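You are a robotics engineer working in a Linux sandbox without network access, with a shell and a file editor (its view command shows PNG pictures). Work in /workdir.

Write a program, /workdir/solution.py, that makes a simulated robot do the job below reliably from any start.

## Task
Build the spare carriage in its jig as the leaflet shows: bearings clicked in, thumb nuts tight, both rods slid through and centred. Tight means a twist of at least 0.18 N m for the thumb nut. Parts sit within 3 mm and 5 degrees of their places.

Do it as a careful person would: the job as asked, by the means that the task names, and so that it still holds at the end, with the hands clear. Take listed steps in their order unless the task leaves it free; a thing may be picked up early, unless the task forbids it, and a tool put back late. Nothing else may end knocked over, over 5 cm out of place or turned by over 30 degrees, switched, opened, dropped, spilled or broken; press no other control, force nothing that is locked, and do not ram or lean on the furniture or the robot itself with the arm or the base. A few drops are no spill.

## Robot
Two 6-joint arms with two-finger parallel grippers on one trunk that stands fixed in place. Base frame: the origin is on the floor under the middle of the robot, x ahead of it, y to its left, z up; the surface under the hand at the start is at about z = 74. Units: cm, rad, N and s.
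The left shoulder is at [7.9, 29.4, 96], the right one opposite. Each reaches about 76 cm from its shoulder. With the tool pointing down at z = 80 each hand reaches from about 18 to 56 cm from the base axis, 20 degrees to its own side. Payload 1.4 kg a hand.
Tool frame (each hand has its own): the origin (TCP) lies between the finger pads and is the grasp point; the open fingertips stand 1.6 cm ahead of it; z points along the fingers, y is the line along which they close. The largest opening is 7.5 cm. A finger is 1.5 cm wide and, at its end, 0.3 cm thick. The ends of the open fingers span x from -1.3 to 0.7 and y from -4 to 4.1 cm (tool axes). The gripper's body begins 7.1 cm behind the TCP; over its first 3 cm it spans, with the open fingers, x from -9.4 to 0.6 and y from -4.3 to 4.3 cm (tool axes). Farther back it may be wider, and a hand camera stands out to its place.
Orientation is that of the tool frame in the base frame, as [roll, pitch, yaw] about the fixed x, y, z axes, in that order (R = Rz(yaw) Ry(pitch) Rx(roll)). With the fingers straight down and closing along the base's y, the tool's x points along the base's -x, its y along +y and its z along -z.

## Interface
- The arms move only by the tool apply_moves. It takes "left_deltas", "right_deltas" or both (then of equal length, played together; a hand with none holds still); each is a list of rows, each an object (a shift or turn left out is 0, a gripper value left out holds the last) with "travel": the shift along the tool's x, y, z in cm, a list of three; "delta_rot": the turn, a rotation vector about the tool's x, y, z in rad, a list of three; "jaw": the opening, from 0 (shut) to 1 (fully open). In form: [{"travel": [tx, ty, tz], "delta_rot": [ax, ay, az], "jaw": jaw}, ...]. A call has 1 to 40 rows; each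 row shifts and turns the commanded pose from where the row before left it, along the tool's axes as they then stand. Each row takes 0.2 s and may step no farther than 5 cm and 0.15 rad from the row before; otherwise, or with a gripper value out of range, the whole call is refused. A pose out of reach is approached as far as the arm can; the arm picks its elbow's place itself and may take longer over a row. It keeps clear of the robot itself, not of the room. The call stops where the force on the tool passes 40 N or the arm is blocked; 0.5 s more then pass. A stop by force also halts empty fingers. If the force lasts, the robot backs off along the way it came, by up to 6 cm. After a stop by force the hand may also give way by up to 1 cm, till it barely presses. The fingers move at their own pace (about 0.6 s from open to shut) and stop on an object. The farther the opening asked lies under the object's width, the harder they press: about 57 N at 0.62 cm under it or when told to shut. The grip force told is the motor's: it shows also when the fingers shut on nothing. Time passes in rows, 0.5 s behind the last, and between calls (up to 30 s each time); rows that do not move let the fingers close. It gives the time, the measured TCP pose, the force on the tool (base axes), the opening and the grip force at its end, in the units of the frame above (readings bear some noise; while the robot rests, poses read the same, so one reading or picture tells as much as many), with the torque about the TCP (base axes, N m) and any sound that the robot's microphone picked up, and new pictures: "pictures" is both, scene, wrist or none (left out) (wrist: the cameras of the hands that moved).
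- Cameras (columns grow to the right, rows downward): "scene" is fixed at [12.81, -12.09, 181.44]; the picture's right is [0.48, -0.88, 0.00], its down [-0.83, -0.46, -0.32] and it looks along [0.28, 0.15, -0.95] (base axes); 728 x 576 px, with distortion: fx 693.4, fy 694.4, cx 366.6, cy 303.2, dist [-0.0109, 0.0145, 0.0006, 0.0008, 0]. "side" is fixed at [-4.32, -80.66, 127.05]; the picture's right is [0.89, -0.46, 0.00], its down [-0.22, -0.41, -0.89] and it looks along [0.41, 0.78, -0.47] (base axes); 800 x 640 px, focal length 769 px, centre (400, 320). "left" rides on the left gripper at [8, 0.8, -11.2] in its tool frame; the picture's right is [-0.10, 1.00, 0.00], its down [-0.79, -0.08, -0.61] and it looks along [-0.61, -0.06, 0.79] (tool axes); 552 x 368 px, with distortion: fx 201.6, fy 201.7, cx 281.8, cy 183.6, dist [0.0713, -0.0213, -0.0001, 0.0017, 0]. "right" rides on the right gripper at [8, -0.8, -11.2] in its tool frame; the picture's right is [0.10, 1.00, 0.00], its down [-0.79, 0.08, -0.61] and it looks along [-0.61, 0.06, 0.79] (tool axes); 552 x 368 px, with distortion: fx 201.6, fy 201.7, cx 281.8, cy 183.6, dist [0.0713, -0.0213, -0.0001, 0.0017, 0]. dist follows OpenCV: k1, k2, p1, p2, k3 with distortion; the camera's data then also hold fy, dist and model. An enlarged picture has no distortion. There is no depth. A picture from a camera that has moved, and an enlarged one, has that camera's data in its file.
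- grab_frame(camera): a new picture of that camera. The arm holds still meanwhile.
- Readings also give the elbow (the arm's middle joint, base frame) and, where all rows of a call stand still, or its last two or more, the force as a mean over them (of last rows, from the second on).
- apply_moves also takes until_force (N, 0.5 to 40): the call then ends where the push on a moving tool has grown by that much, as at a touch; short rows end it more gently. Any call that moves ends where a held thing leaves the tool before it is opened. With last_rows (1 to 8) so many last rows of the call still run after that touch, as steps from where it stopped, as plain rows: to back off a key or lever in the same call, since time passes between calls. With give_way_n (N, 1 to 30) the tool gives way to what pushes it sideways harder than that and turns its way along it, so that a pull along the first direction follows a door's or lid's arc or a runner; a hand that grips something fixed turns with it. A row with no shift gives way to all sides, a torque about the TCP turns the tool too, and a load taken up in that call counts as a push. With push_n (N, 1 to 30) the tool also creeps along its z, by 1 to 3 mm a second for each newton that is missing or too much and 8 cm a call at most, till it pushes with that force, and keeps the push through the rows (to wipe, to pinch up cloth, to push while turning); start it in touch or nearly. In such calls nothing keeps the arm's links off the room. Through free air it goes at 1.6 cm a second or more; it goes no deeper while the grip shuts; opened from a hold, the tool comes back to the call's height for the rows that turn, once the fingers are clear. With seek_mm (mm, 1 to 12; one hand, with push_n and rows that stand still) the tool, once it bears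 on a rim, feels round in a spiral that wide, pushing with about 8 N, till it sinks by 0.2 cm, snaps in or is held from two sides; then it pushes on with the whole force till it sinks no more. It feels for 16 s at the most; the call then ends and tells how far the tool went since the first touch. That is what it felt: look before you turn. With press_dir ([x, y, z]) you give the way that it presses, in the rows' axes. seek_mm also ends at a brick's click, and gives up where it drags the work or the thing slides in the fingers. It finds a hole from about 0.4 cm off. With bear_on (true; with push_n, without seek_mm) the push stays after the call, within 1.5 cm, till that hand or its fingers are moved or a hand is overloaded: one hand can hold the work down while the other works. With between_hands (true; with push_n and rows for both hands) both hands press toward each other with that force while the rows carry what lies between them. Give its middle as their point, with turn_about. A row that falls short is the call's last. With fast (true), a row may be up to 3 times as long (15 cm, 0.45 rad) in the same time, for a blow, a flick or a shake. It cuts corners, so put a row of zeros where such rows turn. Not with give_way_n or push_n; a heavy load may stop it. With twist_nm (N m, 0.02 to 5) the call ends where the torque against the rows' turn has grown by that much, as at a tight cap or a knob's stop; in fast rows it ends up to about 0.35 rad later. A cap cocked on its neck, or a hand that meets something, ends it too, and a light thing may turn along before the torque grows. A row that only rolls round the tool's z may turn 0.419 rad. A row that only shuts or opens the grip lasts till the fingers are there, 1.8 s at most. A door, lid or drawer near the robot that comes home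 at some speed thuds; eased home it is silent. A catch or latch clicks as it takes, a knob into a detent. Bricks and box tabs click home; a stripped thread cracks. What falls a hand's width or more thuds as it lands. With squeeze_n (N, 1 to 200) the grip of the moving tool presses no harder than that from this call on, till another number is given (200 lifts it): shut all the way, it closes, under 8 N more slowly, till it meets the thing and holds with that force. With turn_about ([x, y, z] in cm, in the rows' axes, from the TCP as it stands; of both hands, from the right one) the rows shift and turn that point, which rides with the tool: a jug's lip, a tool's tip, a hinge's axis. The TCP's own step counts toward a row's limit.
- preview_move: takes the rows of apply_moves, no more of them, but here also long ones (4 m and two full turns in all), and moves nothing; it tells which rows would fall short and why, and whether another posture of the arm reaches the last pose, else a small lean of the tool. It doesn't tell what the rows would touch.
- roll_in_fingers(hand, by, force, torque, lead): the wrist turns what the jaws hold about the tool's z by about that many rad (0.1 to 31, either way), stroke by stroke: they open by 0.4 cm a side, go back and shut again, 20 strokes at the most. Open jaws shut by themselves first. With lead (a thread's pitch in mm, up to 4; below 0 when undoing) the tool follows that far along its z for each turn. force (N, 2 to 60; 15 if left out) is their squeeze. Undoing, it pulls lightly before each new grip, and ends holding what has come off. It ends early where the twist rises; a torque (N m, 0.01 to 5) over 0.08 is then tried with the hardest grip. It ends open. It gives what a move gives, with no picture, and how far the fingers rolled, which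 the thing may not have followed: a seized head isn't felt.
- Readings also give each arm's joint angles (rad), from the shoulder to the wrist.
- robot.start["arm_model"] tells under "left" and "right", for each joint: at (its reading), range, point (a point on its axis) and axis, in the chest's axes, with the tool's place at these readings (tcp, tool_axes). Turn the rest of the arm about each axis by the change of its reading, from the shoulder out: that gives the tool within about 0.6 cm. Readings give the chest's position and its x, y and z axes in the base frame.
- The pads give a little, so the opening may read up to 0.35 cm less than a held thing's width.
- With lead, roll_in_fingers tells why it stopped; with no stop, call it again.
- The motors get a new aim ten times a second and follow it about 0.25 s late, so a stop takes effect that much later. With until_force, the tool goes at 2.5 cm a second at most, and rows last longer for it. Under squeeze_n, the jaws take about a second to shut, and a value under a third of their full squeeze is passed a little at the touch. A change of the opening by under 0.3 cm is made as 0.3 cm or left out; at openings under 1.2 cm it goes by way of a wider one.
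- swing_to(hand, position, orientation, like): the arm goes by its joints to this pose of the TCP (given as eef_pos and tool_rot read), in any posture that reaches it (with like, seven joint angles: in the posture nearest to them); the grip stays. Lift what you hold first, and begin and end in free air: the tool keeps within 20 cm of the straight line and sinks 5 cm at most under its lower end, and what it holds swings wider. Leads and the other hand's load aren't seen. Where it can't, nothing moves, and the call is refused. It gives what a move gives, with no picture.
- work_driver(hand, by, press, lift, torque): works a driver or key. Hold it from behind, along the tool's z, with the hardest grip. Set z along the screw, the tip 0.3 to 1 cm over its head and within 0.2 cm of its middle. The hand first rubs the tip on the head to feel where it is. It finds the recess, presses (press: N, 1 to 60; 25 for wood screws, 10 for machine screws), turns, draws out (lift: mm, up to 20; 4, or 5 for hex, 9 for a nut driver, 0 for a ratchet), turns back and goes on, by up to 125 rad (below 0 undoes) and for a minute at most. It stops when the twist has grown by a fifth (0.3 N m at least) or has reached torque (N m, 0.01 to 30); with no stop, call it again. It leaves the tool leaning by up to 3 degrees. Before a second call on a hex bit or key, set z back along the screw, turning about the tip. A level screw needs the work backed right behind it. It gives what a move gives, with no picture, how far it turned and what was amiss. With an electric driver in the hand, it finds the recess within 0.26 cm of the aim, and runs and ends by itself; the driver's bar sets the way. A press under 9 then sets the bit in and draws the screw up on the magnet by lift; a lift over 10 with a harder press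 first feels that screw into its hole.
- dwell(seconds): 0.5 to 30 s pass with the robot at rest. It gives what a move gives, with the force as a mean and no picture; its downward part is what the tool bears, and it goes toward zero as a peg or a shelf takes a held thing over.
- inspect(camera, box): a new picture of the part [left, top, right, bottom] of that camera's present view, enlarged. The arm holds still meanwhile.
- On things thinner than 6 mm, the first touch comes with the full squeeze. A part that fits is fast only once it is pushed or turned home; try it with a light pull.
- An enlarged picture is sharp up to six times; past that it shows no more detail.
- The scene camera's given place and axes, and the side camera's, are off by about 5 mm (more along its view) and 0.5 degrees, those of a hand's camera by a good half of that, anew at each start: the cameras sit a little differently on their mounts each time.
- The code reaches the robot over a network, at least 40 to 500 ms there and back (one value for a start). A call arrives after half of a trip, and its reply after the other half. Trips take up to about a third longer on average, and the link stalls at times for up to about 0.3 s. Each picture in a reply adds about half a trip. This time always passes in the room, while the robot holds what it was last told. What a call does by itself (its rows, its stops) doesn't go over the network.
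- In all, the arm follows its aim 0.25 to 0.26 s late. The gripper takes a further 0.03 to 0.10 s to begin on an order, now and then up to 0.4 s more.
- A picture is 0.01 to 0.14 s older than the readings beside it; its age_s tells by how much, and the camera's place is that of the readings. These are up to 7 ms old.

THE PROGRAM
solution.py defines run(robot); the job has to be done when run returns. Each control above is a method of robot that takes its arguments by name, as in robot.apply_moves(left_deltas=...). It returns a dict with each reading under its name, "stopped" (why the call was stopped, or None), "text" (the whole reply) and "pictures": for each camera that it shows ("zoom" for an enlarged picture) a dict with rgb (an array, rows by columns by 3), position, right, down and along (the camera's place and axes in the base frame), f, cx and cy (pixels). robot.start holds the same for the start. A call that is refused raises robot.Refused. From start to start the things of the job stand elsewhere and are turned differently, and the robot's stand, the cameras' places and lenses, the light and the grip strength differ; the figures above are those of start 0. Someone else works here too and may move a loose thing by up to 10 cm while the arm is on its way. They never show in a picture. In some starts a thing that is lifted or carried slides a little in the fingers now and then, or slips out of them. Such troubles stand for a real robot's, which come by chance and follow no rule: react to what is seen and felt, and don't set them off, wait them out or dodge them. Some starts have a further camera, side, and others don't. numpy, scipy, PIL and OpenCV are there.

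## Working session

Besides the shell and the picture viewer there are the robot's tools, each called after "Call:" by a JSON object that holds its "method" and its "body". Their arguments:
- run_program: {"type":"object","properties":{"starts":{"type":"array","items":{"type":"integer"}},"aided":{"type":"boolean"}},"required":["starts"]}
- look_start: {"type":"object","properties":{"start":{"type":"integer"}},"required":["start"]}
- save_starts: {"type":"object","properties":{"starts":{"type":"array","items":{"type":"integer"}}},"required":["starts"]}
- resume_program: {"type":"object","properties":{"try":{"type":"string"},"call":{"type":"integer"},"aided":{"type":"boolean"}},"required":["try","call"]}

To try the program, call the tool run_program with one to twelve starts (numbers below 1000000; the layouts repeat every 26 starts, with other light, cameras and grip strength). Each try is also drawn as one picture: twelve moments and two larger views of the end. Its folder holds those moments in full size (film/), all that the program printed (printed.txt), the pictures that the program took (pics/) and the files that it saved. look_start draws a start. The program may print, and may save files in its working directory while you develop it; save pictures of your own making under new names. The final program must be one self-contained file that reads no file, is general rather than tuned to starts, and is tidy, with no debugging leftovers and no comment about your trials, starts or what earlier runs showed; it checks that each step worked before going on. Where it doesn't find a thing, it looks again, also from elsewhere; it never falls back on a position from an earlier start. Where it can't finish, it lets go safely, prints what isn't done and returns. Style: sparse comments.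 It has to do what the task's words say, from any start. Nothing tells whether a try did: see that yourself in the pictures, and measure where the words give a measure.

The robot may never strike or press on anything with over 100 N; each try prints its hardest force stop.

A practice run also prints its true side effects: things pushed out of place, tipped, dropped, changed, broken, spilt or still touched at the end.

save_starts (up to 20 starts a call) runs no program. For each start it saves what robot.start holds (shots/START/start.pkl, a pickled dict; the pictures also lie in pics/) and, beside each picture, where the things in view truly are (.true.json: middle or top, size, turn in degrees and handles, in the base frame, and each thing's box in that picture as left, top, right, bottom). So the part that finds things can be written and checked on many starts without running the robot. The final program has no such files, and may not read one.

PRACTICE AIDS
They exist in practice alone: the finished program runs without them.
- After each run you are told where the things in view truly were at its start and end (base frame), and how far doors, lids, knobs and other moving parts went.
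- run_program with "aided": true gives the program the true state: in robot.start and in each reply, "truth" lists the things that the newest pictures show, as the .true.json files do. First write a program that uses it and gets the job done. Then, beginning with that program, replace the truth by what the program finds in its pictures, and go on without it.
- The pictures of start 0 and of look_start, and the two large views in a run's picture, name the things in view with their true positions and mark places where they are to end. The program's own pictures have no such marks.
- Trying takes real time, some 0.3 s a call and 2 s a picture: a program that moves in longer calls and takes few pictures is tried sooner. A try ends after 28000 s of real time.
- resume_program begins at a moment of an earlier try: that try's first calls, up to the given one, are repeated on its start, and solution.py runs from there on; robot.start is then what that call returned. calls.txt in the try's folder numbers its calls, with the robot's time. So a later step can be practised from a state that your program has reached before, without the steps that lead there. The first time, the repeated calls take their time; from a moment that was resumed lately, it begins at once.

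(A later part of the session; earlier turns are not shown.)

```bash
cd /workdir && cat src/g_bench.py src/f_plan.py
```

```text
# ---------------------------------------------------------------- moving about and looking

TILES = ([20, 0, 296, 184], [256, 0, 532, 184])
# Poses to look from, for the left arm and mirrored for the right: x, y, z, heading, tilt.
VIEWS = [(30, 35, 100, 0, 0), (30, 12, 100, -15, 0), (52, 22, 102, -5, 20)]
MORE_VIEWS = [(40, 42, 100, 15, 10), (42, 4, 98, -30, 15), (24, 24, 97, -10, -5), (55, 36, 102, 8, 25)]
JIG_VIEWS = [(44, 10, 98, 0, 10), (44, -4, 98, -15, 20), (36, 18, 99, 0, 0), (52, 16, 100, 0, 20)]
PARKED = (26, 48, 98, 35, 5)


def footprint(centre, radius, height=1.0):
    return np.vstack([ring(radius, z, 12) for z in (-height, height)]) + centre


class Bench:
    """The two arms, and what is known of the things on the table."""

    def __init__(self, robot):
        self.arms = self.right, self.left = Arm(robot, "right"), Arm(robot, "left")
        self.things = [Thing(PLATFORM, Pose(p=TABLE * UP))]
        self.jig = self.table = self.busy = None

    def room(self, *without):
        return Room([t for t in self.things if t not in without])

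    def loose(self, *kinds):
        return [t for t in self.things if t.kind in kinds and not t.mounted]

    def raised(self, arm, q, height):
        J = arm.kin.jacobian(q)
        out = unit((arm.pose(q).p - arm.kin.base) * (1, 1, 0))
        step = np.linalg.solve(np.array([out @ J[:3, 1:3], J[2, 1:3]]) + [[0, -6], [0, 0]], [-0.3 * height, height])
        return np.clip(q + np.r_[0, step, 0, 0, 0], LIMITS[:, 0] + 0.04, LIMITS[:, 1] - 0.04)

    def travel(self, arm, pose, jaw=None):
        """Goes to a pose in free air, rising on the way as far as is needed to clear things."""
        if self.busy not in (None, arm):
            self.park(self.busy)
        self.busy = arm
        if norm(pose.p - arm.pose().p) > 12:
            arm.trim = Pose()
        room, start, goal = self.room(arm.held), arm.links(), arm.solve(pose)[0]
        width = max(arm.width, jaw or 0)

        def clearance(q):
            tool = arm.pose(q)
            load = room.distance((tool @ arm.hold)(arm.held.kind.points)) if arm.held else 9
            return min(room.clearance(arm, tool, width), load)

        enough, routes = min(2.0, 0.8 * clearance(start), 0.8 * clearance(goal)), []
        for height in (0, 3, 6, 10, 15):
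            stops = [start, self.raised(arm, start, height), self.raised(arm, goal, height), goal] if height else [start, goal]
            least = min(clearance(q) for a, b in zip(stops, stops[1:]) for q in arm.sweep(a, b, 1.5))
            routes.append((least, [q for a, b in zip(stops, stops[1:]) for q in arm.sweep(a, b)]))
            if least >= enough:
                break
        if jaw is not None:
            arm.jaw = min(jaw, OPENING)
        note('travel', arm.side, pose.p, 'rise', height, 'least', float(best(routes)[0]))  #DBG
        arm.glide(best(routes)[1], rest=2)

    def visit(self, arm, view, jaw=None):
        x, y, z, heading, tilt = view
        pose = Pose(tool_axes(arm.sign * heading * RAD, tilt * RAD), [x, arm.sign * y, z])
        while arm.solve(pose)[1] < 0.2 and pose.p[2] > 92:
            pose = pose.moved(-UP)
        self.travel(arm, pose, jaw)

    def park(self, arm):
        self.busy = arm
        self.visit(arm, PARKED)
        self.busy = None

    def rise(self, arm, height, step=1.5):
        here = arm.pose()
        while height > 1 and arm.solve(here.moved(height * UP))[1] < 0.03:
            height -= 1
        arm.move(here.moved(height * UP), step, free=False)

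    def assembly(self):
        """The carriage as far as it is built."""
        return PLATE + [s.placed(self.jig.inv() @ t.pose) for t in self.things if t.mounted for s in t.kind.solids]

    def occluders(self, arm, pic):
        return [pic.hand] + ([(arm.held.kind.solids, arm.eye.inv() @ arm.hold)] if arm.held else [])

    def sight(self, arm, pics=None):
        """Fits the jig in a picture, and corrects the arm's model by it."""
        pics = pics or [arm.look_at(self.jig(footprint(-UP, 11)))]
        pose, _, spread = arm.expect(self.jig)
        doubt, solids, others = math.sqrt(max(np.linalg.eigvalsh(spread[:2, :2]))), STAND + self.assembly(), self.occluders(arm, pics[0])
        span = int(np.clip(pics[0].f / max(pose.p[2], 5) * (2.5 * doubt + 0.6), 12, 120))
        start = slide(pics[0], solids, pose, others, span, turns=np.arange(-2, 3) * 0.035 if doubt > 1 else (0.0,))
        firm = np.linalg.inv(4 * spread + np.linalg.inv(stiffness(0.5, 0.015)))
        fit = Fit(pics, solids, start, firm, others, prior=pose, reaches=(10, 7, 4, 2.5))
        note('sight', arm.side, 'doubt', doubt, 'sup', fit.support, fit.count, twist(pose, fit.pose) * [1, 1, 1, 57, 57, 57]); snap('sight', fit, pics)  #DBG
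        if fit.support < 0.6 or fit.count < 100:
            return False
        arm.learn(self.jig, fit)
        arm.anchor(self.jig, fit.pose)
        return True

    def glimpse(self, arm, pic):
        """Corrects the hand's place by a part of the jig that a picture happens to show."""
        pose, scale = pic.pose.inv() @ self.jig, pic.f / norm(self.jig.p - pic.pose.p)
        fit = Fit([pic], STAND + self.assembly(), pose, stiffness(vec(0.4, 0.4, 0.15), 0.002, pic.pose.R.T), [pic.hand],
                  reaches=(0.6 * scale, 0.25 * scale, 5, 2.5))
        note('glimpse', fit.support, fit.count, twist(self.jig, pic.pose @ fit.pose)[:3]); snap('glimpse', fit, [pic])  #DBG
        if fit.support > 0.6 and fit.count > 80:
            arm.anchor(self.jig, fit.pose)
            pic.pose = arm.camera()

    def locate_jig(self):
        arm = self.right
        for view in JIG_VIEWS:
            self.visit(arm, view, 0.0)
            pic = arm.look([115, 0, 437, 215])
            fit = find_jig(pic)
            note('jig', fit.support, fit.count); snap('jig', fit, [pic])  #DBG
            if fit.support > 0.62 and fit.count > 150:
                seen = pic.pose @ fit.pose
                self.jig = Pose(rot(wrap(math.atan2(seen.R[1, 0], seen.R[0, 0]), math.pi) * UP), vec(*seen.p[:2], DECK))
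                if seen.R[:, 0] @ self.jig.R[:, 0] < 0:
                    fit.pose = fit.pose @ Pose(rot(math.pi * UP))
                arm.learn(self.jig, fit)
                self.things += [Thing(HOLDER, self.jig), Thing(CARRIAGE, self.jig)]
                return
        raise Stuck("the jig was not found")

    def calibrate(self, arm):
        """Looks at the jig from several sides, to learn how the arm's readings err."""
        out = unit((self.jig.p - arm.kin.base) * (1, 1, 0))
        seen = 0
        for turn, tilt, height, aside in ((0, 15, 18, 0), (35, 20, 13, 0), (-35, 30, 9, 0), (0, 45, 8, 0),
                                          (-20, 10, 12, 14), (20, 25, 16, 6), (0, 30, 14, -4), (-15, 20, 18, 4)):
            pose = Pose(tool_axes(math.atan2(out[1], out[0]) + arm.sign * turn * RAD, tilt * RAD),
                        self.jig.p + height * UP - 0.6 * height * math.tan(tilt * RAD) * out + vec(-1, arm.sign * aside, 0))
            for _ in range(10):
                if arm.solve(pose)[1] > 0.5:
                    self.travel(arm, pose)
                    seen += self.sight(arm)
                    break
                pose = pose.moved(-2 * out)
            if seen == 5:
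                return
        if seen < 3:
            raise Stuck("the " + arm.side + " hand's camera did not find the jig")

    def scan(self, arm, views):
        pics = []
        for view in views:
            self.visit(arm, view, 0.0)
            pics += [arm.look(tile) for tile in TILES]
        return pics

    def survey(self):
        for arm in self.arms:
            if not arm.find_fingers():
                self.visit(arm, VIEWS[0])
                arm.find_fingers()
        self.park(self.left)
        self.locate_jig()
        pics = []
        for arm in self.arms:
            self.calibrate(arm)
            pics += self.scan(arm, VIEWS[::-1])
        if not self.find_fixtures(pics):
            pics += self.scan(self.left, MORE_VIEWS) + self.scan(self.right, MORE_VIEWS)
            if not self.find_fixtures(pics):
                raise Stuck("the cover or the rods were not found")
        self.list_parts(pics)

    def find_fixtures(self, pics):
        self.table = find_table(pics)
        found = [Thing(HOLDER, self.jig)]
        for kind, z, hx, hy in ((BOARD, 0.8, 7, 10), (COVER_REST, 1.9, 2.5, 6.2), (ROD_REST, 0.8, 4, 6)):
            merit, pose = find_slab(pics, TABLE + z, hx, hy, found)
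            found.append(Thing(kind, pose.moved(-z * UP), merit))
        merit, pose = find_leaflet(pics)
        found.append(Thing(LEAFLET, pose, merit))
        _, board, cover_rest, rod_rest, leaflet = found
        note('fixtures', [(t.kind.name, round(float(t.merit), 2), t.pose.p[:2]) for t in found])  #DBG
        if min(cover_rest.merit, rod_rest.merit) < 0.65:
            return False
        self.things += [t for t in found[1:] if t.merit > 0.5] + [Thing(COVER, cover_rest.pose.moved(1.65 * UP), 2)]
        self.things += [Thing(ROD, rod_rest.pose @ Pose(ALONG, [x, 0, 2]), 2) for x in (2.2, -2.2)]
        return True

    def list_parts(self, pics):
        sightings = [(t, pic, norm(t.pose.p - pic.pose.p)) for pic in pics for t in PartFinder(pic, self.things, self.table, 0.8).parts()]
        kept = []
        for thing, pic, distance in sorted(sightings, key=lambda s: 0.012 * s[2] - s[0].merit):
            if all(other is pic or norm(thing.pose.p - t.pose.p) > 0.5 + 0.06 * distance for t, other in kept):
                kept.append((thing, pic))
        found = [self.at_rest(t) for t, _ in kept]
        self.things = [t for t in self.things if t not in self.loose(*WANTED)] + found
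        for t in found: note('part', t.kind.name, t.pose.p, t.pose.R[:, 2], float(t.merit))  #DBG

    def at_rest(self, part):
        """Sets a fitted part upright or level, and on what is under it, where it is nearly so."""
        axis = part.pose.R[:, 2]
        if abs(axis[2]) > 0.997 or abs(axis[2]) < 0.07:
            resting = unit(axis * ((0, 0, 1) if abs(axis[2]) > 0.5 else (1, 1, 0)))
            part.pose, axis = part.pose.turned(swing(axis, resting)), resting
        lift = floor_at(self.things, part.pose.p) + part.kind.extent(axis) - part.pose.p[2]
        part.pose = part.pose.moved(lift * (lift > -0.55) * UP)
        return part

    def refit(self, pic, thing, shift=0.4):
        """Corrects the place of a flat thing that stands on the table or on its rest."""
        firm = stiffness(vec(shift, shift, 0.15), vec(0.004, 0.004, 0.03), pic.pose.R.T)
        pose, scale = pic.pose.inv() @ thing.pose, pic.f / norm(thing.pose.p - pic.pose.p)
        fit = Fit([pic], thing.kind.solids, pose, firm, [pic.hand], reaches=(0.7 * scale, 0.3 * scale, 5, 2.5))
        note('refit', thing.kind.name, fit.support, fit.count, (pic.pose @ fit.pose).p - thing.pose.p); snap('refit', fit, [pic])  #DBG
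        if fit.support > 0.5 and fit.count > 40:
            seen = pic.pose @ fit.pose
            thing.pose = Pose(rot(rotvec(seen.R)[2] * UP), vec(*seen.p[:2], thing.pose.p[2]))

    def look_around(self, arm, centre, radius):
        """Brings the parts near a place up to date; gives those that were seen."""
        pic = arm.look_at(footprint(centre, radius))
        if norm(centre - self.jig.p) < 14:
            self.glimpse(arm, pic)
        for thing in self.loose(BOARD, COVER):
            if np.linalg.norm(thing.pose(thing.kind.points) - centre, axis=1).min() < 5:
                self.refit(pic, thing)
        finder = PartFinder(pic, self.things, self.table)
        found = [self.at_rest(t) for t in finder.parts() if norm(t.pose.p - centre) < 2 * radius]
        for thing in self.loose(*WANTED):
            if finder.shows(thing.pose.p) and norm(thing.pose.p - centre) < radius or any(
                    norm(thing.pose.p - t.pose.p) < 1.6 for t in found):
                self.things.remove(thing)
        self.things += found
        for t in found: note('  seen', t.kind.name, t.pose.p, t.pose.R[:, 2], np.round(t.info, 2)); snap('seen', t.fit, [pic])  #DBG
        return found

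    def measure(self, arm, part):
        """Fits a loose thing in a close picture; its size tells how high the hand is."""
        kind, small = part.kind, part.kind in WANTED
        pic = arm.look_at(footprint(part.pose.p, 2.0) if small else part.pose(1.15 * kind.points))
        pose, others = pic.pose.inv() @ part.pose, [pic.hand]
        scale = pic.f / norm(pose.p)
        firm = stiffness(0.4, 0.12) if small else stiffness(vec(0.6, 0.6, 0.2), vec(0.01, 0.01, 0.05), pic.pose.R.T)
        reaches = (max(0.2 * scale, 6), max(0.08 * scale, 4), 3, 2.5)
        starts = pose, slide(pic, kind.solids, pose, others, int((0.8 if small else 1.2) * scale))
        fit = max((Fit([pic], kind.solids, start, firm, others, reaches) for start in starts), key=lambda f: f.support)
        seen = pic.pose @ fit.pose
        note('measure', kind.name, fit.support, fit.count, seen.p - part.pose.p, seen.R[:, 2]); snap('measure', fit, [pic])  #DBG
        if fit.support < 0.5 or fit.count < 30:
            return False
        if small:
            part.pose = seen
            self.at_rest(part)
        else:
            part.pose = Pose(rot(rotvec(seen.R @ part.pose.R.T)[2] * UP) @ part.pose.R, vec(*seen.p[:2], part.pose.p[2]))
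        arm.trim = arm.trim.moved(part.pose.p - seen.p)
        return True

    def measure_held(self, arm, pics=None):
        """Fits the held thing between the fingers."""
        kind, tool = arm.held.kind, arm.eye.inv()
        pics = pics or [arm.look_at((arm.pose() @ arm.hold)(kind.points * 1.15))]
        pitch = 0.15 if kind in WANTED else 0.04
        firm, scale = stiffness(vec(0.2, 0.05, 0.2), vec(0.03, pitch, 0.03), tool.R), pics[0].f / 14
        reaches, fits = (max(0.15 * scale, 6), max(0.06 * scale, 4), 3, 2.5), []
        turns = (0,) if kind is BEARING and abs(arm.hold.R[1, 2]) > 0.9 else (0, 2 * pitch, -2 * pitch)
        for turn, x, z in itertools.product(turns, (0, -0.35, 0.35), (0, 0.35, -0.3)):
            start = tool @ arm.hold.moved([x, 0, z]).turned([0, turn, 0])
            fits.append(Fit(pics, kind.solids, start, firm, [pics[0].hand], reaches))
            if fits[0].support > 0.6 or fits[-1].support > 0.8:
                break
        fit = max(fits, key=lambda f: f.support * min(f.count, 60) + 5 * (f is fits[0]))
        note('held', kind.name, fit.support, fit.count, len(fits), twist(arm.hold, arm.eye @ fit.pose) * [1, 1, 1, 57, 57, 57], 'w', float(arm.width)); snap('held', fit, pics)  #DBG
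        if fit.support > 0.45 and fit.count > 25:
            arm.hold = arm.eye @ fit.pose


# ---------------------------------------------------------------- planning

TILTS = np.r_[-30:45:5, 44, 47, 50, 52] * RAD
CLEAR = 0.1


class Hull:
    """Several convex solids, each grown by a margin."""

    def __init__(self, solids, margins):
        self.normals = np.vstack([s.normals for s in solids]).T
        self.offsets = np.concatenate([s.offsets + m for s, m in zip(solids, margins)])
        self.starts = np.cumsum([0] + [len(s.offsets) for s in solids[:-1]])

    def distance(self, points):
        return np.maximum.reduceat(points @ self.normals - self.offsets, self.starts, 1).min(1)


class Hand:
    """The gripper with its wrist and camera, for keeping clear of things."""

    def __init__(self, sign, width):
        across = lambda side, y0, y1: Solid(*[[(x, y, z) for x, z in side] for y in (y0, y1)], DARK)
        solids = finger_solids(width)[:4] + [
            across([(0.6, -4.5), (-6.5, -4.5), (-9.5, -5), (-9.5, -6), (0.6, -6)], -width / 2 - 2.4, width / 2 + 2.4),
            prism(oblong(-4.45, 0, 5.05, max(4.3, width / 2 + 2.8)), -8.7, -6, DARK),
            cylinder(2.9, -19, -8.7, DARK, n=8, x=-4.4),
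            prism(oblong(-7.5, 0, 6, 3.3), -20, -14, DARK),
            prism(oblong(3, 0.4 * sign, 5, 0.9), -12.9, -11.7, DARK),
            across([(8.9, -11), (10.2, -12.3), (8.6, -13.9), (7, -12.3)], 0.8 * sign - 1.2, 0.8 * sign + 1.2)]
        margins = [0, 0.1, 0, 0.1, 0.3, 0.4, 0.8, 1.0, 0.4, 0.35]
        self.hull = Hull(solids, margins)
        self.corners = np.vstack([s.corners for s in solids])
        self.margins = np.repeat(margins, [len(s.corners) for s in solids])


hand_of = functools.lru_cache(None)(Hand)


class Room:
    """What the hand has to keep clear of."""

    def __init__(self, things):
        self.points = np.vstack([t.pose(t.kind.points) for t in things])
        slabs = [s.placed(t.pose) for t in things for s in t.kind.slabs]
        self.slabs = Hull(slabs, [0.0] * len(slabs))
        self.tree = spatial.cKDTree(self.points)

    def distance(self, points):
        return min(self.gap(points).min(), self.tree.query(points)[0].min())

    def gap(self, points):
        return np.minimum(points[:, 2] - TABLE, self.slabs.distance(points))

    def clearance(self, arm, tool, width):
        hand = hand_of(arm.sign, round(width, 1))
        least = np.min(self.gap(tool(hand.corners)) - hand.margins)
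        if least > 0:
            local = (self.points - tool.p) @ tool.R
            near = (np.abs(local[:, 1]) < 8) & (np.abs(local[:, 0] + 1.5) < 14) & (np.abs(local[:, 2] + 9) < 13)
            least = min(least, hand.hull.distance(local[near]).min(initial=9))
        return least

    def ease(self, arm, tool, widths, clear=CLEAR):
        """How well the arm can take up this pose from above; None if it can't."""
        q, spare = arm.solve(tool)
        if spare < 0.12 or arm.solve(tool.moved(4 * UP))[1] < 0.05:
            return None
        least = 9
        for pose, width in [(tool, w) for w in widths] + [(tool.moved(1.2 * UP), widths[0])]:
            least = min(least, self.clearance(arm, pose, width))
            if least < clear:
                return None
        return (min(least, 0.6) / 0.6 + 0.8 * math.sqrt(min(spare, 2.5) / 2.5)
                - 0.3 * math.acos(min(1, -tool.R[2, 2])) - 0.1 * abs(q[5]))


class Grip:
    """A way to take a thing: the tool's pose, the thing's pose in the tool, and its width."""

    def __init__(self, tool, hold, width, cost=0.0):
        self.tool, self.hold, self.width, self.cost = tool, hold, width, cost
        self.key = tuple(np.round(np.r_[hold.R[:, 2] * 12, hold.p * 4]).astype(int))


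def pinch(R, centre, depth):
    """The tool's pose with its fingers' lowest corner this far below a point between them."""
    anchor = vec(0.5 * np.clip(-R[2, 0] / 0.64, -1, 1), 0, 1.49)
    lowest = min(R[2] @ vec(x, 0, 1.49) for x in (FRONT, -0.65))
    return Pose(R, vec(*(centre - R @ anchor)[:2], centre[2] - depth - lowest))


def small_grips(part):
    kind, centre, axis = part.kind, part.pose.p, part.pose.R[:, 2]
    upright = abs(axis[2]) > 0.995
    if upright:
        axis = np.sign(axis[2]) * UP
    if kind is not NUT and axis[2] < 0:
        axis = -axis
    below = min(kind.extent(axis), 1.0) - 0.3
    for yaw in (0 if upright else math.atan2(axis[1], axis[0])) + np.arange(36) * 10 * RAD:
        for tilt in TILTS:
            R = tool_axes(yaw, tilt)
            local = R.T @ axis
            skew = math.asin(min(1, abs(local[1])))
            if skew < (12 if abs(axis[2]) > 0.5 else 31) * RAD:
                tool, width, local = pinch(R, centre, below), 2 * kind.radius, unit(local * (1, 0, 1))
            elif skew > 78 * RAD and kind is BEARING:
                tool, width, local, skew = pinch(R, centre, 0.25), 2 * kind.half, vec(0, 1, 0), math.pi / 2 - skew
            else:
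                continue
            if kind is not NUT and local[2] > 0:
                local = -local
            grip = Grip(tool, Pose(about(local), tool.inv()(centre)), width, 1.5 * skew)
            grip.span = width * math.cos(skew) + 2 * (kind.half + kind.radius - width / 2) * math.sin(skew)
            yield grip


def cover_grips(cover):
    for yaw, tilt, roll in itertools.product((90, -90), range(0, 55, 5), (0, 6, -6, 11, -11)):
        R = cover.pose.R @ rot(roll * RAD * vec(0, 1, 0)) @ tool_axes(yaw * RAD, tilt * RAD)
        for y in (0, -1.8, 1.8, -5.2, 5.2):
            depth = min(0.65 + 2.5 * abs(roll) * RAD, cover.pose.p[2] - TABLE - 0.12 - 2.9 * abs(roll) * RAD)
            tool = pinch(R, cover.pose([0, y, 0]), depth)
            grip = Grip(tool, tool.inv() @ cover.pose, 5.0, 0.05 * abs(y) + 0.04 * abs(roll))
            grip.span, grip.key = 5.0, (yaw, tilt, roll, y)
            yield grip


def rod_grips(rod):
    for sign, tilt, lean, ahead in itertools.product((1, -1), (25, 30, 35), range(-48, 49, 8), (12.0, 13.5)):
        axis = sign * rod.pose.R[:, 2]
        R = rot(lean * RAD * axis) @ tool_axes(math.atan2(axis[1], axis[0]), tilt * RAD)
        depth = min(0.9, rod.pose.p[2] - TABLE - 0.12)
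        tool = pinch(R, rod.pose.p + (10 - ahead) * axis, depth)
        tool = tool.moved(R[:, 1] * tool.inv()(rod.pose.p)[1])
        cost = 0.03 * (35 - tilt) + 0.004 * abs(lean) + 0.1 * (ahead - 12)
        grip = Grip(tool, Pose(about(R.T @ axis), tool.inv()(rod.pose.p)), 0.8, cost)
        grip.span, grip.key = 0.8, (tilt, ahead)
        yield grip


def nut_grip(centre, heading, tilt):
    return pinch(tool_axes(heading, tilt), centre, 0.2)


def grips(thing):
    return {COVER: cover_grips, ROD: rod_grips}.get(thing.kind, small_grips)(thing)


def seatings(kind, place):
    """The poses in which a thing fills its place."""
    if kind is COVER:
        return [place, place @ Pose(rot(math.pi * UP))]
    flips = (0,) if kind is NUT else (0, math.pi)
    return [place @ Pose(rot([flip, 0, 0]) @ rot(spin * UP)) for flip in flips for spin in np.arange(0, 360, 6) * RAD]


def best(choices):
    """Of (merit, ...) tuples, the best one that has a merit."""
    return max((c for c in choices if c[0] is not None), key=lambda c: c[0], default=None)
```

```bash
cd /workdir && cat src/e_find.py
```

```text
# ---------------------------------------------------------------- finding things

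CELL = 0.25
AREA = (14, -66, 96, 62)


def grid(z, cell=CELL, area=AREA):
    x, y = np.meshgrid(np.arange(area[0], area[2], cell), np.arange(area[1], area[3], cell), indexing="ij")
    return np.stack([x, y, np.full_like(x, z)], -1)


def look_up(pic, image, points):
    """The image's values at these points, and which of them the picture shows."""
    uv = pic.project(points)
    seen = pic.inside(uv, 1) & (pic.pose.inv()(points)[..., 2] > 3)
    return sample(image, uv), seen & (sample(shade(pic, [pic.hand], 0.3), uv) < 0.5)


def shade(pic, scene, margin=0.0):
    """The part of the picture that these solids (with poses in the camera's axes) cover."""
    mask = np.zeros((pic.h, pic.w), np.uint8)
    for solids, pose in scene:
        for s in solids:
            local = pose(s.corners)
            if local[:, 2].max() > 2:
                hull = cv2.convexHull(np.round(pic.pixel(local)).astype(np.int32))
                cv2.fillConvexPoly(mask, hull, 1)
                width = round(2 * margin * pic.f / max(local[:, 2].mean(), 6))
                if width > 1:
                    cv2.polylines(mask, [hull], True, 1, width)
    return mask.astype(np.float32)


def chroma(rgb):
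    light = np.log(rgb + 8)
    return np.stack([light[..., 0] - light[..., 1], light[..., 2] - light[..., 1]], -1)


def table_tint(pic, guess):
    hues = chroma(pic.smooth(0.8)[::4, ::4]).reshape(-1, 2)
    for reach in (0.16, 0.08):
        near = np.linalg.norm(hues - guess, axis=1) < reach
        if near.mean() > 0.15:
            guess = np.median(hues[near], 0)
    return guess


def off_table(pic):
    """Each pixel's hue, as a difference from the table's."""
    return chroma(pic.smooth(max(0.8, pic.f / 700))) - table_tint(pic, pic.tint).astype(np.float32)


def glare(pic):
    """Wood or gold so bright that the picture's red is at its limit."""
    rgb = pic.smooth(0.8)
    return ramp(rgb[..., 0], 232, 246) * ramp(rgb[..., 2], 215, 195)


def colours(pic):
    """How far each pixel looks like the green table, like wood or gold, and like paper."""
    red, blue = np.moveaxis(off_table(pic), -1, 0)
    green = ramp(np.hypot(red, 0.7 * blue), 0.16, 0.09)
    warm = ramp(red, 0.18, 0.28) * ramp(blue - red, -0.2, -0.35)
    paper = ramp(red, 0.07, 0.13) * ramp(blue - red, -0.3, -0.2) * ramp(pic.smooth(0.8)[..., 1], 80, 120)
    bright = glare(pic)
    return np.stack([green * (1 - bright), np.maximum(warm, bright), paper * (1 - bright)], -1).astype(np.float32)


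def mosaic(pics, z):
    """The colours on one level as seen from above, each place from its best view."""
    points, total, weights = grid(z), 0.0, 1e-30
    for pic in pics:
        view, seen = look_up(pic, colours(pic), points)
        ray = points - pic.pose.p
        weight = seen * (pic.f * np.abs(ray[..., 2]) / np.linalg.norm(ray, axis=-1) ** 3) ** 6
        total, weights = total + view * weight[..., None], weights + weight
    return (total / weights[..., None]).astype(np.float32), points


def within(x, y, hx, hy):
    return (np.abs(x) < hx) & (np.abs(y) < hy)


def match(contrast, points, inside, around, yaws, size):
    """Where and how turned a shape stands out best from its surroundings."""
    u, v = np.meshgrid(*[np.arange(-size, size + 0.01, CELL)] * 2, indexing="ij")
    found = []
    for yaw in yaws:
        x, y = (u * math.cos(a) + v * math.sin(a) for a in (yaw, yaw + math.pi / 2))
        a, b = inside(x, y), around(x, y) & ~inside(x, y)
        score = cv2.filter2D(contrast, -1, (a / a.sum() - b / b.sum()).astype(np.float32), borderType=cv2.BORDER_CONSTANT)
        i = np.unravel_index(score.argmax(), score.shape)
        found.append((score[i] / 2, Pose(rot(yaw * UP), points[i])))
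    return max(found, key=lambda f: f[0])


def covered(points, things, margin):
    """Which points lie over or under these things."""
    mask = np.zeros(points.shape[:-1], bool)
    for thing in things:
        local, corners = thing.pose.inv()(points), thing.kind.points
        mask |= np.all(np.abs(local - (corners.max(0) + corners.min(0)) / 2)[..., :2] < np.ptp(corners, axis=0)[:2] / 2 + margin, -1)
    return mask


def find_slab(pics, z, hx, hy, taken):
    """Searches for a wooden or golden oblong away from the things already found."""
    view, points = mosaic(pics, z)
    contrast = np.where(covered(points, taken, 0.3), -0.3, view[..., 1] - view[..., 0]).astype(np.float32)
    return match(contrast, points, lambda x, y: within(x, y, hx, hy), lambda x, y: within(x, y, hx + 1.5, hy + 1.5),
                 np.arange(-90, 90, 3) * RAD, math.ceil(math.hypot(hx, hy)) + 2)


def find_rod(pics, table, taken):
    """Searches for a long thin stripe on the table."""
    view, points = mosaic(pics, TABLE + 0.4)
    thin = cv2.morphologyEx(1 - view[..., 0], cv2.MORPH_TOPHAT, cv2.getStructuringElement(cv2.MORPH_ELLIPSE, (9, 9)))
    thin[covered(points, taken, 0.3) | (inset(table, points) < 0.5)] = 0
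    merit, pose = match(2 * thin, points, lambda x, y: within(x, y, 0.4, 10), lambda x, y: within(x, y, 1.4, 11),
                        np.arange(-90, 90, 1.5) * RAD, 12)
    return merit, pose @ Pose(ALONG)


def find_leaflet(pics):
    view, points = mosaic(pics, TABLE)
    return match(view[..., 2] - view[..., 0], points, lambda x, y: within(x - 0.6, y, 0.6, 21),
                 lambda x, y: within(x + 0.4, y, 1.6, 23), np.arange(-45, 45, 1.5) * RAD, 24)


def find_table(pics):
    """The outline of the table's top, as far as it was seen."""
    view, points = mosaic(pics, TABLE)
    green = cv2.morphologyEx((view[..., 0] > 0.5).astype(np.uint8), cv2.MORPH_OPEN, np.ones((5, 5)))
    labels, n = ndimage.label(green)
    large = np.flatnonzero(np.bincount(labels.ravel(), minlength=n + 1)[1:] > 1500) + 1
    hull = cv2.convexHull(points[np.isin(labels, large)][:, :2].astype(np.float32))
    return prism(cv2.approxPolyDP(hull, 0.4, True)[:, 0], TABLE - 1, TABLE, ANY)


def inset(table, points):
    """How far these points lie inside the table's outline."""
    return np.min(table.offsets[:-2] - points @ table.normals[:-2].T, -1)


def find_jig(pic):
    """Searches a picture for four dark clips on a yellow plate; gives the best fit."""
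    cell = 0.4
    points = grid(DECK + 0.3, cell)
    warm, seen = look_up(pic, colours(pic)[..., 1], points)
    u, v = np.meshgrid(*[np.arange(-24, 25) * cell] * 2, indexing="ij")
    found = []
    for yaw in np.arange(-90, 90, 10) * RAD:
        for scale in (0.88, 1.0, 1.13):
            x, y = (np.abs(u * math.cos(a) + v * math.sin(a)) / scale for a in (yaw, yaw + math.pi / 2))
            clips = within(x - 4.2, y - 3.6, 1.0, 1.4)
            plate = within(x, y, 7, 7.5) & ~within(x - 4.2, y - 3.6, 1.5, 2.0)
            score = cv2.filter2D(warm * seen, -1, (plate / plate.sum() - clips / clips.sum()).astype(np.float32))
            i = np.unravel_index(score.argmax(), score.shape)
            found.append((score[i], yaw, scale, vec(*points[i][:2], DECK)))
    fits = []
    for _, yaw, scale, place in sorted(found, key=lambda f: -f[0])[:6]:
        pose = pic.pose.inv() @ Pose(rot(yaw * UP), place)
        pose = slide(pic, JIG, Pose(pose.R, pose.p / scale), [pic.hand], 12, turns=np.arange(-2, 3) * 0.04)
        fits.append(Fit([pic], JIG, pose, stiffness(3, 0.08), [pic.hand], reaches=(10, 7, 4, 2.5)))
    return max(fits, key=lambda fit: fit.support * min(fit.count, 150))


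def rod_end(pics, pose, others, end, span):
    """How far along the axis one end of a rod is seen from where it should be, and how clearly."""
    shifts, steps = np.arange(-span, span + 0.01, 0.04), vec(-1, 0, 1)
    score = -3 * np.abs(shifts)
    for pic in pics:
        def strength(outline, points):
            uv = pic.pixel(pose(points))
            return (ramp(outline.response(uv, steps, 1.0).max(1), 3, 14) - 0.4) * pic.inside(uv, 3)

        sides = Outline(pic, [cylinder(0.4, end * (10 - span), end * (10 + span), STEEL, n=16)], pose, others)
        sides.keep(np.abs(end * sides.points[:, 2] - 10) < span - 0.01)
        if len(sides.points):
            score += (end * (sides.points[:, 2] - shifts[:, None]) < 10) @ strength(sides, sides.points)
        rim = Outline(pic, ROD.solids, pose, others, 2.0, margin=-100)
        rim.keep(end * rim.points[:, 2] > 9.85)
        if len(rim.points):
            score += [np.sum(strength(rim, rim.points + s * UP) - strength(rim, rim.points * (0.4, 0.4, 1) + s * UP))
                      for s in shifts]
    shift = shifts[score.argmax()]
    return shift, score.max() - score[np.abs(shifts - shift) > 0.35].max()


def fit_held_rod(pics, pose, grip, firmness, others, reaches):
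    """The rear end tells how far the rod stands out, the tip how it is pitched about the grip."""
    pose = Fit(pics, ROD.solids, pose, firmness, others, reaches).pose
    (rear, clear), (tip, _) = (rod_end(pics, pose, others, end, 1.6) for end in (-1, 1))
    ray, pose = unit(pose((10 + tip) * UP)), pose @ Pose(p=rear * (clear > 3) * UP)
    pitched = [pose.turned(a * grip.R[:, 1], grip.p) for a in np.arange(-0.1, 0.1, 0.002)]
    note('  rod ends', rear, clear, tip, _)  #DBG
    return Fit(pics, ROD.solids, max(pitched, key=lambda p: unit(p(10 * UP)) @ ray), firmness, others, reaches[-2:])


def attitudes(kind):
    """The directions in which a loose part's axis may point."""
    rings = [(0, 1), (28, 6), (58, 10)] + ([(90, 12), (180, 1)] if kind is NUT else [(90, 24)])
    return [math.cos(tilt * RAD) * UP + math.sin(tilt * RAD) * level(2 * math.pi * k / n)
            for tilt, n in rings for k in range(n // 2 if n == 24 else n)]


def floor_at(things, point):
    """The height of what a part at this place rests on."""
    tops = [TABLE]
    for t in things:
        if t.kind in (BOARD, HOLDER, CARRIAGE, COVER, ROD_REST):
            slab, local = t.kind.solids[0].corners, t.pose.inv()(point)
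            if within(local[0], local[1], *slab[:, :2].max(0)):
                tops.append(t.pose.p[2] + slab[:, 2].max())
    return max(tops)


class PartFinder:
    """Finds small parts in one picture by their hue, and fits their outlines."""

    def __init__(self, pic, things, table, doubt=0.5):
        self.pic, self.things, self.table = pic, things, table
        seen = lambda kinds: [(t.kind.solids, pic.pose.inv() @ t.pose) for t in things if t.kind in kinds]
        self.hue = off_table(pic)
        wood = shade(pic, seen([BOARD, HOLDER, COVER, COVER_REST, ROD_REST]), doubt) > 0
        warm = wood & (colours(pic)[..., 1] > 0.8)
        tint = np.median(self.hue[warm], 0) if warm.sum() > 400 else vec(0.34, -0.23)
        distance = np.linalg.norm(self.hue, axis=2)
        distance[wood] = np.minimum(distance, np.linalg.norm(self.hue - tint, axis=2) - 0.04)[wood]
        distance[wood & (glare(pic) > 0.5) & (self.hue[..., 1] > tint[1] - 0.15)] = 0
        mounted = [(t.kind.solids, pic.pose.inv() @ t.pose) for t in things if t.mounted]
        dark = [([s for s in solids if s.material[-1] != WOOD and s.material[-1] != GOLD], pose)
                for solids, pose in seen([CARRIAGE, HOLDER, ROD, LEAFLET])]
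        self.hidden = np.maximum(shade(pic, dark + mounted, doubt), shade(pic, [pic.hand], 0.25))
        light = pic.smooth(0.8)[..., 1]
        black = ramp(light / np.median(light), 0.33, 0.22)
        self.odd = (np.maximum(ramp(distance, 0.06, 0.15), black) * (1 - self.hidden)).astype(np.float32)
        self.others = [pic.hand] + seen([BOARD, HOLDER, COVER])

    def shows(self, point):
        uv = self.pic.project(footprint(point, 1.0, 0.5))
        return self.pic.inside(uv).all() and sample(self.hidden, uv).mean() < 0.15

    def seeds(self):
        points = grid(TABLE + 1)
        odd, seen = look_up(self.pic, self.odd, points)
        odd = cv2.GaussianBlur(odd * seen * (inset(self.table, points) > -0.5), (0, 0), 0.45 / CELL)
        peaks = (odd > 0.3) & (odd == cv2.dilate(odd, np.ones((9, 9))))
        found = []
        for point in points[peaks][np.argsort(-odd[peaks])]:
            if inset(self.table, point) > 0.3 and all(norm(point - p) > 1.3 for p in found):
                found.append(point)
        return found

    def kinds(self, uv, scale):
        """The kinds of part that have the hue seen here."""
        around = uv + 0.5 * scale * np.stack(np.meshgrid(*[np.linspace(-1, 1, 7)] * 2), -1)
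        odd = sample(self.odd, around) > 0.5
        if odd.sum() < 6:
            return []
        red, blue = np.median(sample(self.hue, around)[odd], 0)
        if blue - red > 0.45:
            return [IDLER]
        return [NUT] if blue < -0.15 else [NUT, BEARING, SPACER]

    def outlines(self, kind, uv, scale):
        """Poses at which this kind's silhouette covers the odd pixels, the best first."""
        pic, k, m = self.pic, scale / 12, 48
        around = uv + k * np.stack(np.meshgrid(*[np.arange(-m, m + 1)] * 2), -1)
        known = (1 - sample(self.hidden, around)) * pic.inside(around)
        odd = (sample(self.odd, around) * known + 0.3 * (1 - known)).astype(np.float32)
        floor, found = floor_at(self.things, pic.on_level(uv, TABLE + 1.3)), []
        for axis in attitudes(kind):
            z = floor + kind.extent(axis)
            pose, mask = Pose(about(axis), pic.on_level(uv, z)), np.zeros((69, 69), np.uint8)
            for s in kind.solids:
                px = (pic.project(pose(s.corners)) - uv) / k + 34
                cv2.fillConvexPoly(mask, cv2.convexHull(np.round(px * 8).astype(np.int32)), 1, shift=3)
            rim = cv2.dilate(mask, np.ones((9, 9))) - mask
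            score = cv2.matchTemplate(odd, (mask / mask.sum() - rim / rim.sum()).astype(np.float32), cv2.TM_CCORR)
            v, u = np.unravel_index(score.argmax(), score.shape)
            usual = abs(axis[2]) < 0.1 if kind is BEARING else axis[2] > 0.99
            found.append((score[v, u] + 0.04 * usual, Pose(pose.R, pic.on_level(uv + k * vec(u - 14, v - 14), z))))
        return sorted(found, key=lambda f: -f[0])

    def face(self, kind, pose):
        """Brightness round the bore at the end that faces the camera, against the surroundings."""
        pic, light = self.pic, self.pic.smooth(0.8)[..., 1]
        facing = -unit(pose.p) @ pose.R[:, 2]
        uv = pic.pixel(pose(ring(0.8 if kind is NUT else 0.5, math.copysign(kind.half, facing), 16)))
        uv = uv[pic.inside(uv) & (sample(self.hidden, uv) < 0.5)]
        near = (shade(pic, [(kind.solids, pose)], 1.5) > 0) & (self.odd < 0.2) & (self.hidden < 0.5)
        if abs(facing) < 0.3 or len(uv) < 6 or not near.any():
            return None
        return np.median(sample(light, uv)) / np.percentile((np.where(self.hue[..., 0] > 0.2, 0.85, 1) * light)[near], 70)

    def shine(self, kind, pose):
        """How streaky the part's side is, from 0 (matt) to 1 (polished)."""
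        side = np.vstack([ring(kind.radius, z * kind.half, 48) for z in (-0.5, 0, 0.5)])
        front = (side * (1, 1, 0)) @ pose.R.T @ -unit(pose.p) > 0.45 * kind.radius
        light = np.log(sample(self.pic.smooth(0.8), self.pic.pixel(pose(side)))[:, 1] + 8)
        streaks = np.abs(light - np.roll(light, 2))[front & np.roll(front, 2)]
        return ramp(streaks.mean(), 0.07, 0.14) if len(streaks) > 8 else 0.5

    def likeness(self, kind, pose, grey):
        """A bearing shines and has dark ends, a spacer is matt and bright, and a nut is grey only where it glares."""
        upward = abs((self.pic.pose.R @ pose.R)[2, 2])
        usual = 0.1 * (upward < 0.25 if kind is BEARING else upward > 0.95)
        if not grey:
            return usual
        if kind is BEARING:
            usual -= 0.18 * (1 - self.shine(kind, pose))
        elif kind is SPACER:
            usual -= 0.35 * self.shine(kind, pose) + 0.12 * (upward < 0.95)
        face = self.face(kind, pose)
        if face is None:
            return usual + {BEARING: 0.0, SPACER: -0.15, NUT: -0.6}[kind]
        bounds = {BEARING: (1.0, 0.65), SPACER: (0.5 + 0.1 * upward, 0.75 + 0.15 * upward), NUT: (1.0, 1.25)}[kind]
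        return usual + 0.6 * ramp(face, *bounds) - 0.55

    def part_at(self, point, tries=2):
        pic, uv = self.pic, self.pic.project(point)
        scale, found = pic.f / pic.pose.inv()(point)[2], []
        kinds = self.kinds(uv, scale)
        for kind in kinds:
            for score, pose in self.outlines(kind, uv, scale)[:tries]:
                if score > 0.4:
                    firm = stiffness(vec(0.5, 0.5, 0.3), 0.15, pic.pose.R.T)
                    fit = Fit([pic], kind.solids, pic.pose.inv() @ pose, firm, self.others, spacing=max(1.5, scale / 12),
                              reaches=(max(3, 0.3 * scale), max(2.5, 0.12 * scale), 2.5))
                    merit = score + fit.support * min(1, fit.count / 40) + self.likeness(kind, fit.pose, len(kinds) > 1)
                    known = any(t.kind is kind and not t.mounted and norm(t.pose.p - pose.p) < 1.5 for t in self.things)
                    found.append(Thing(kind, pic.pose @ fit.pose, merit + 0.12 * known))
                    found[-1].info = (score, fit.support, fit.count, merit); found[-1].fit = fit  #DBG
        return max(found, key=lambda t: t.merit, default=None)

    def parts(self):
        found = [self.part_at(seed) for seed in self.seeds()]
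        return distinct([t for t in found if t and t.merit > 1.15])


def distinct(things, apart=1.4):
    """The best of those that stand at one place."""
    kept = []
    for thing in sorted(things, key=lambda t: -t.merit):
        if all(norm((thing.pose.p - t.pose.p)[:2]) > apart for t in kept):
            kept.append(thing)
    return kept
```

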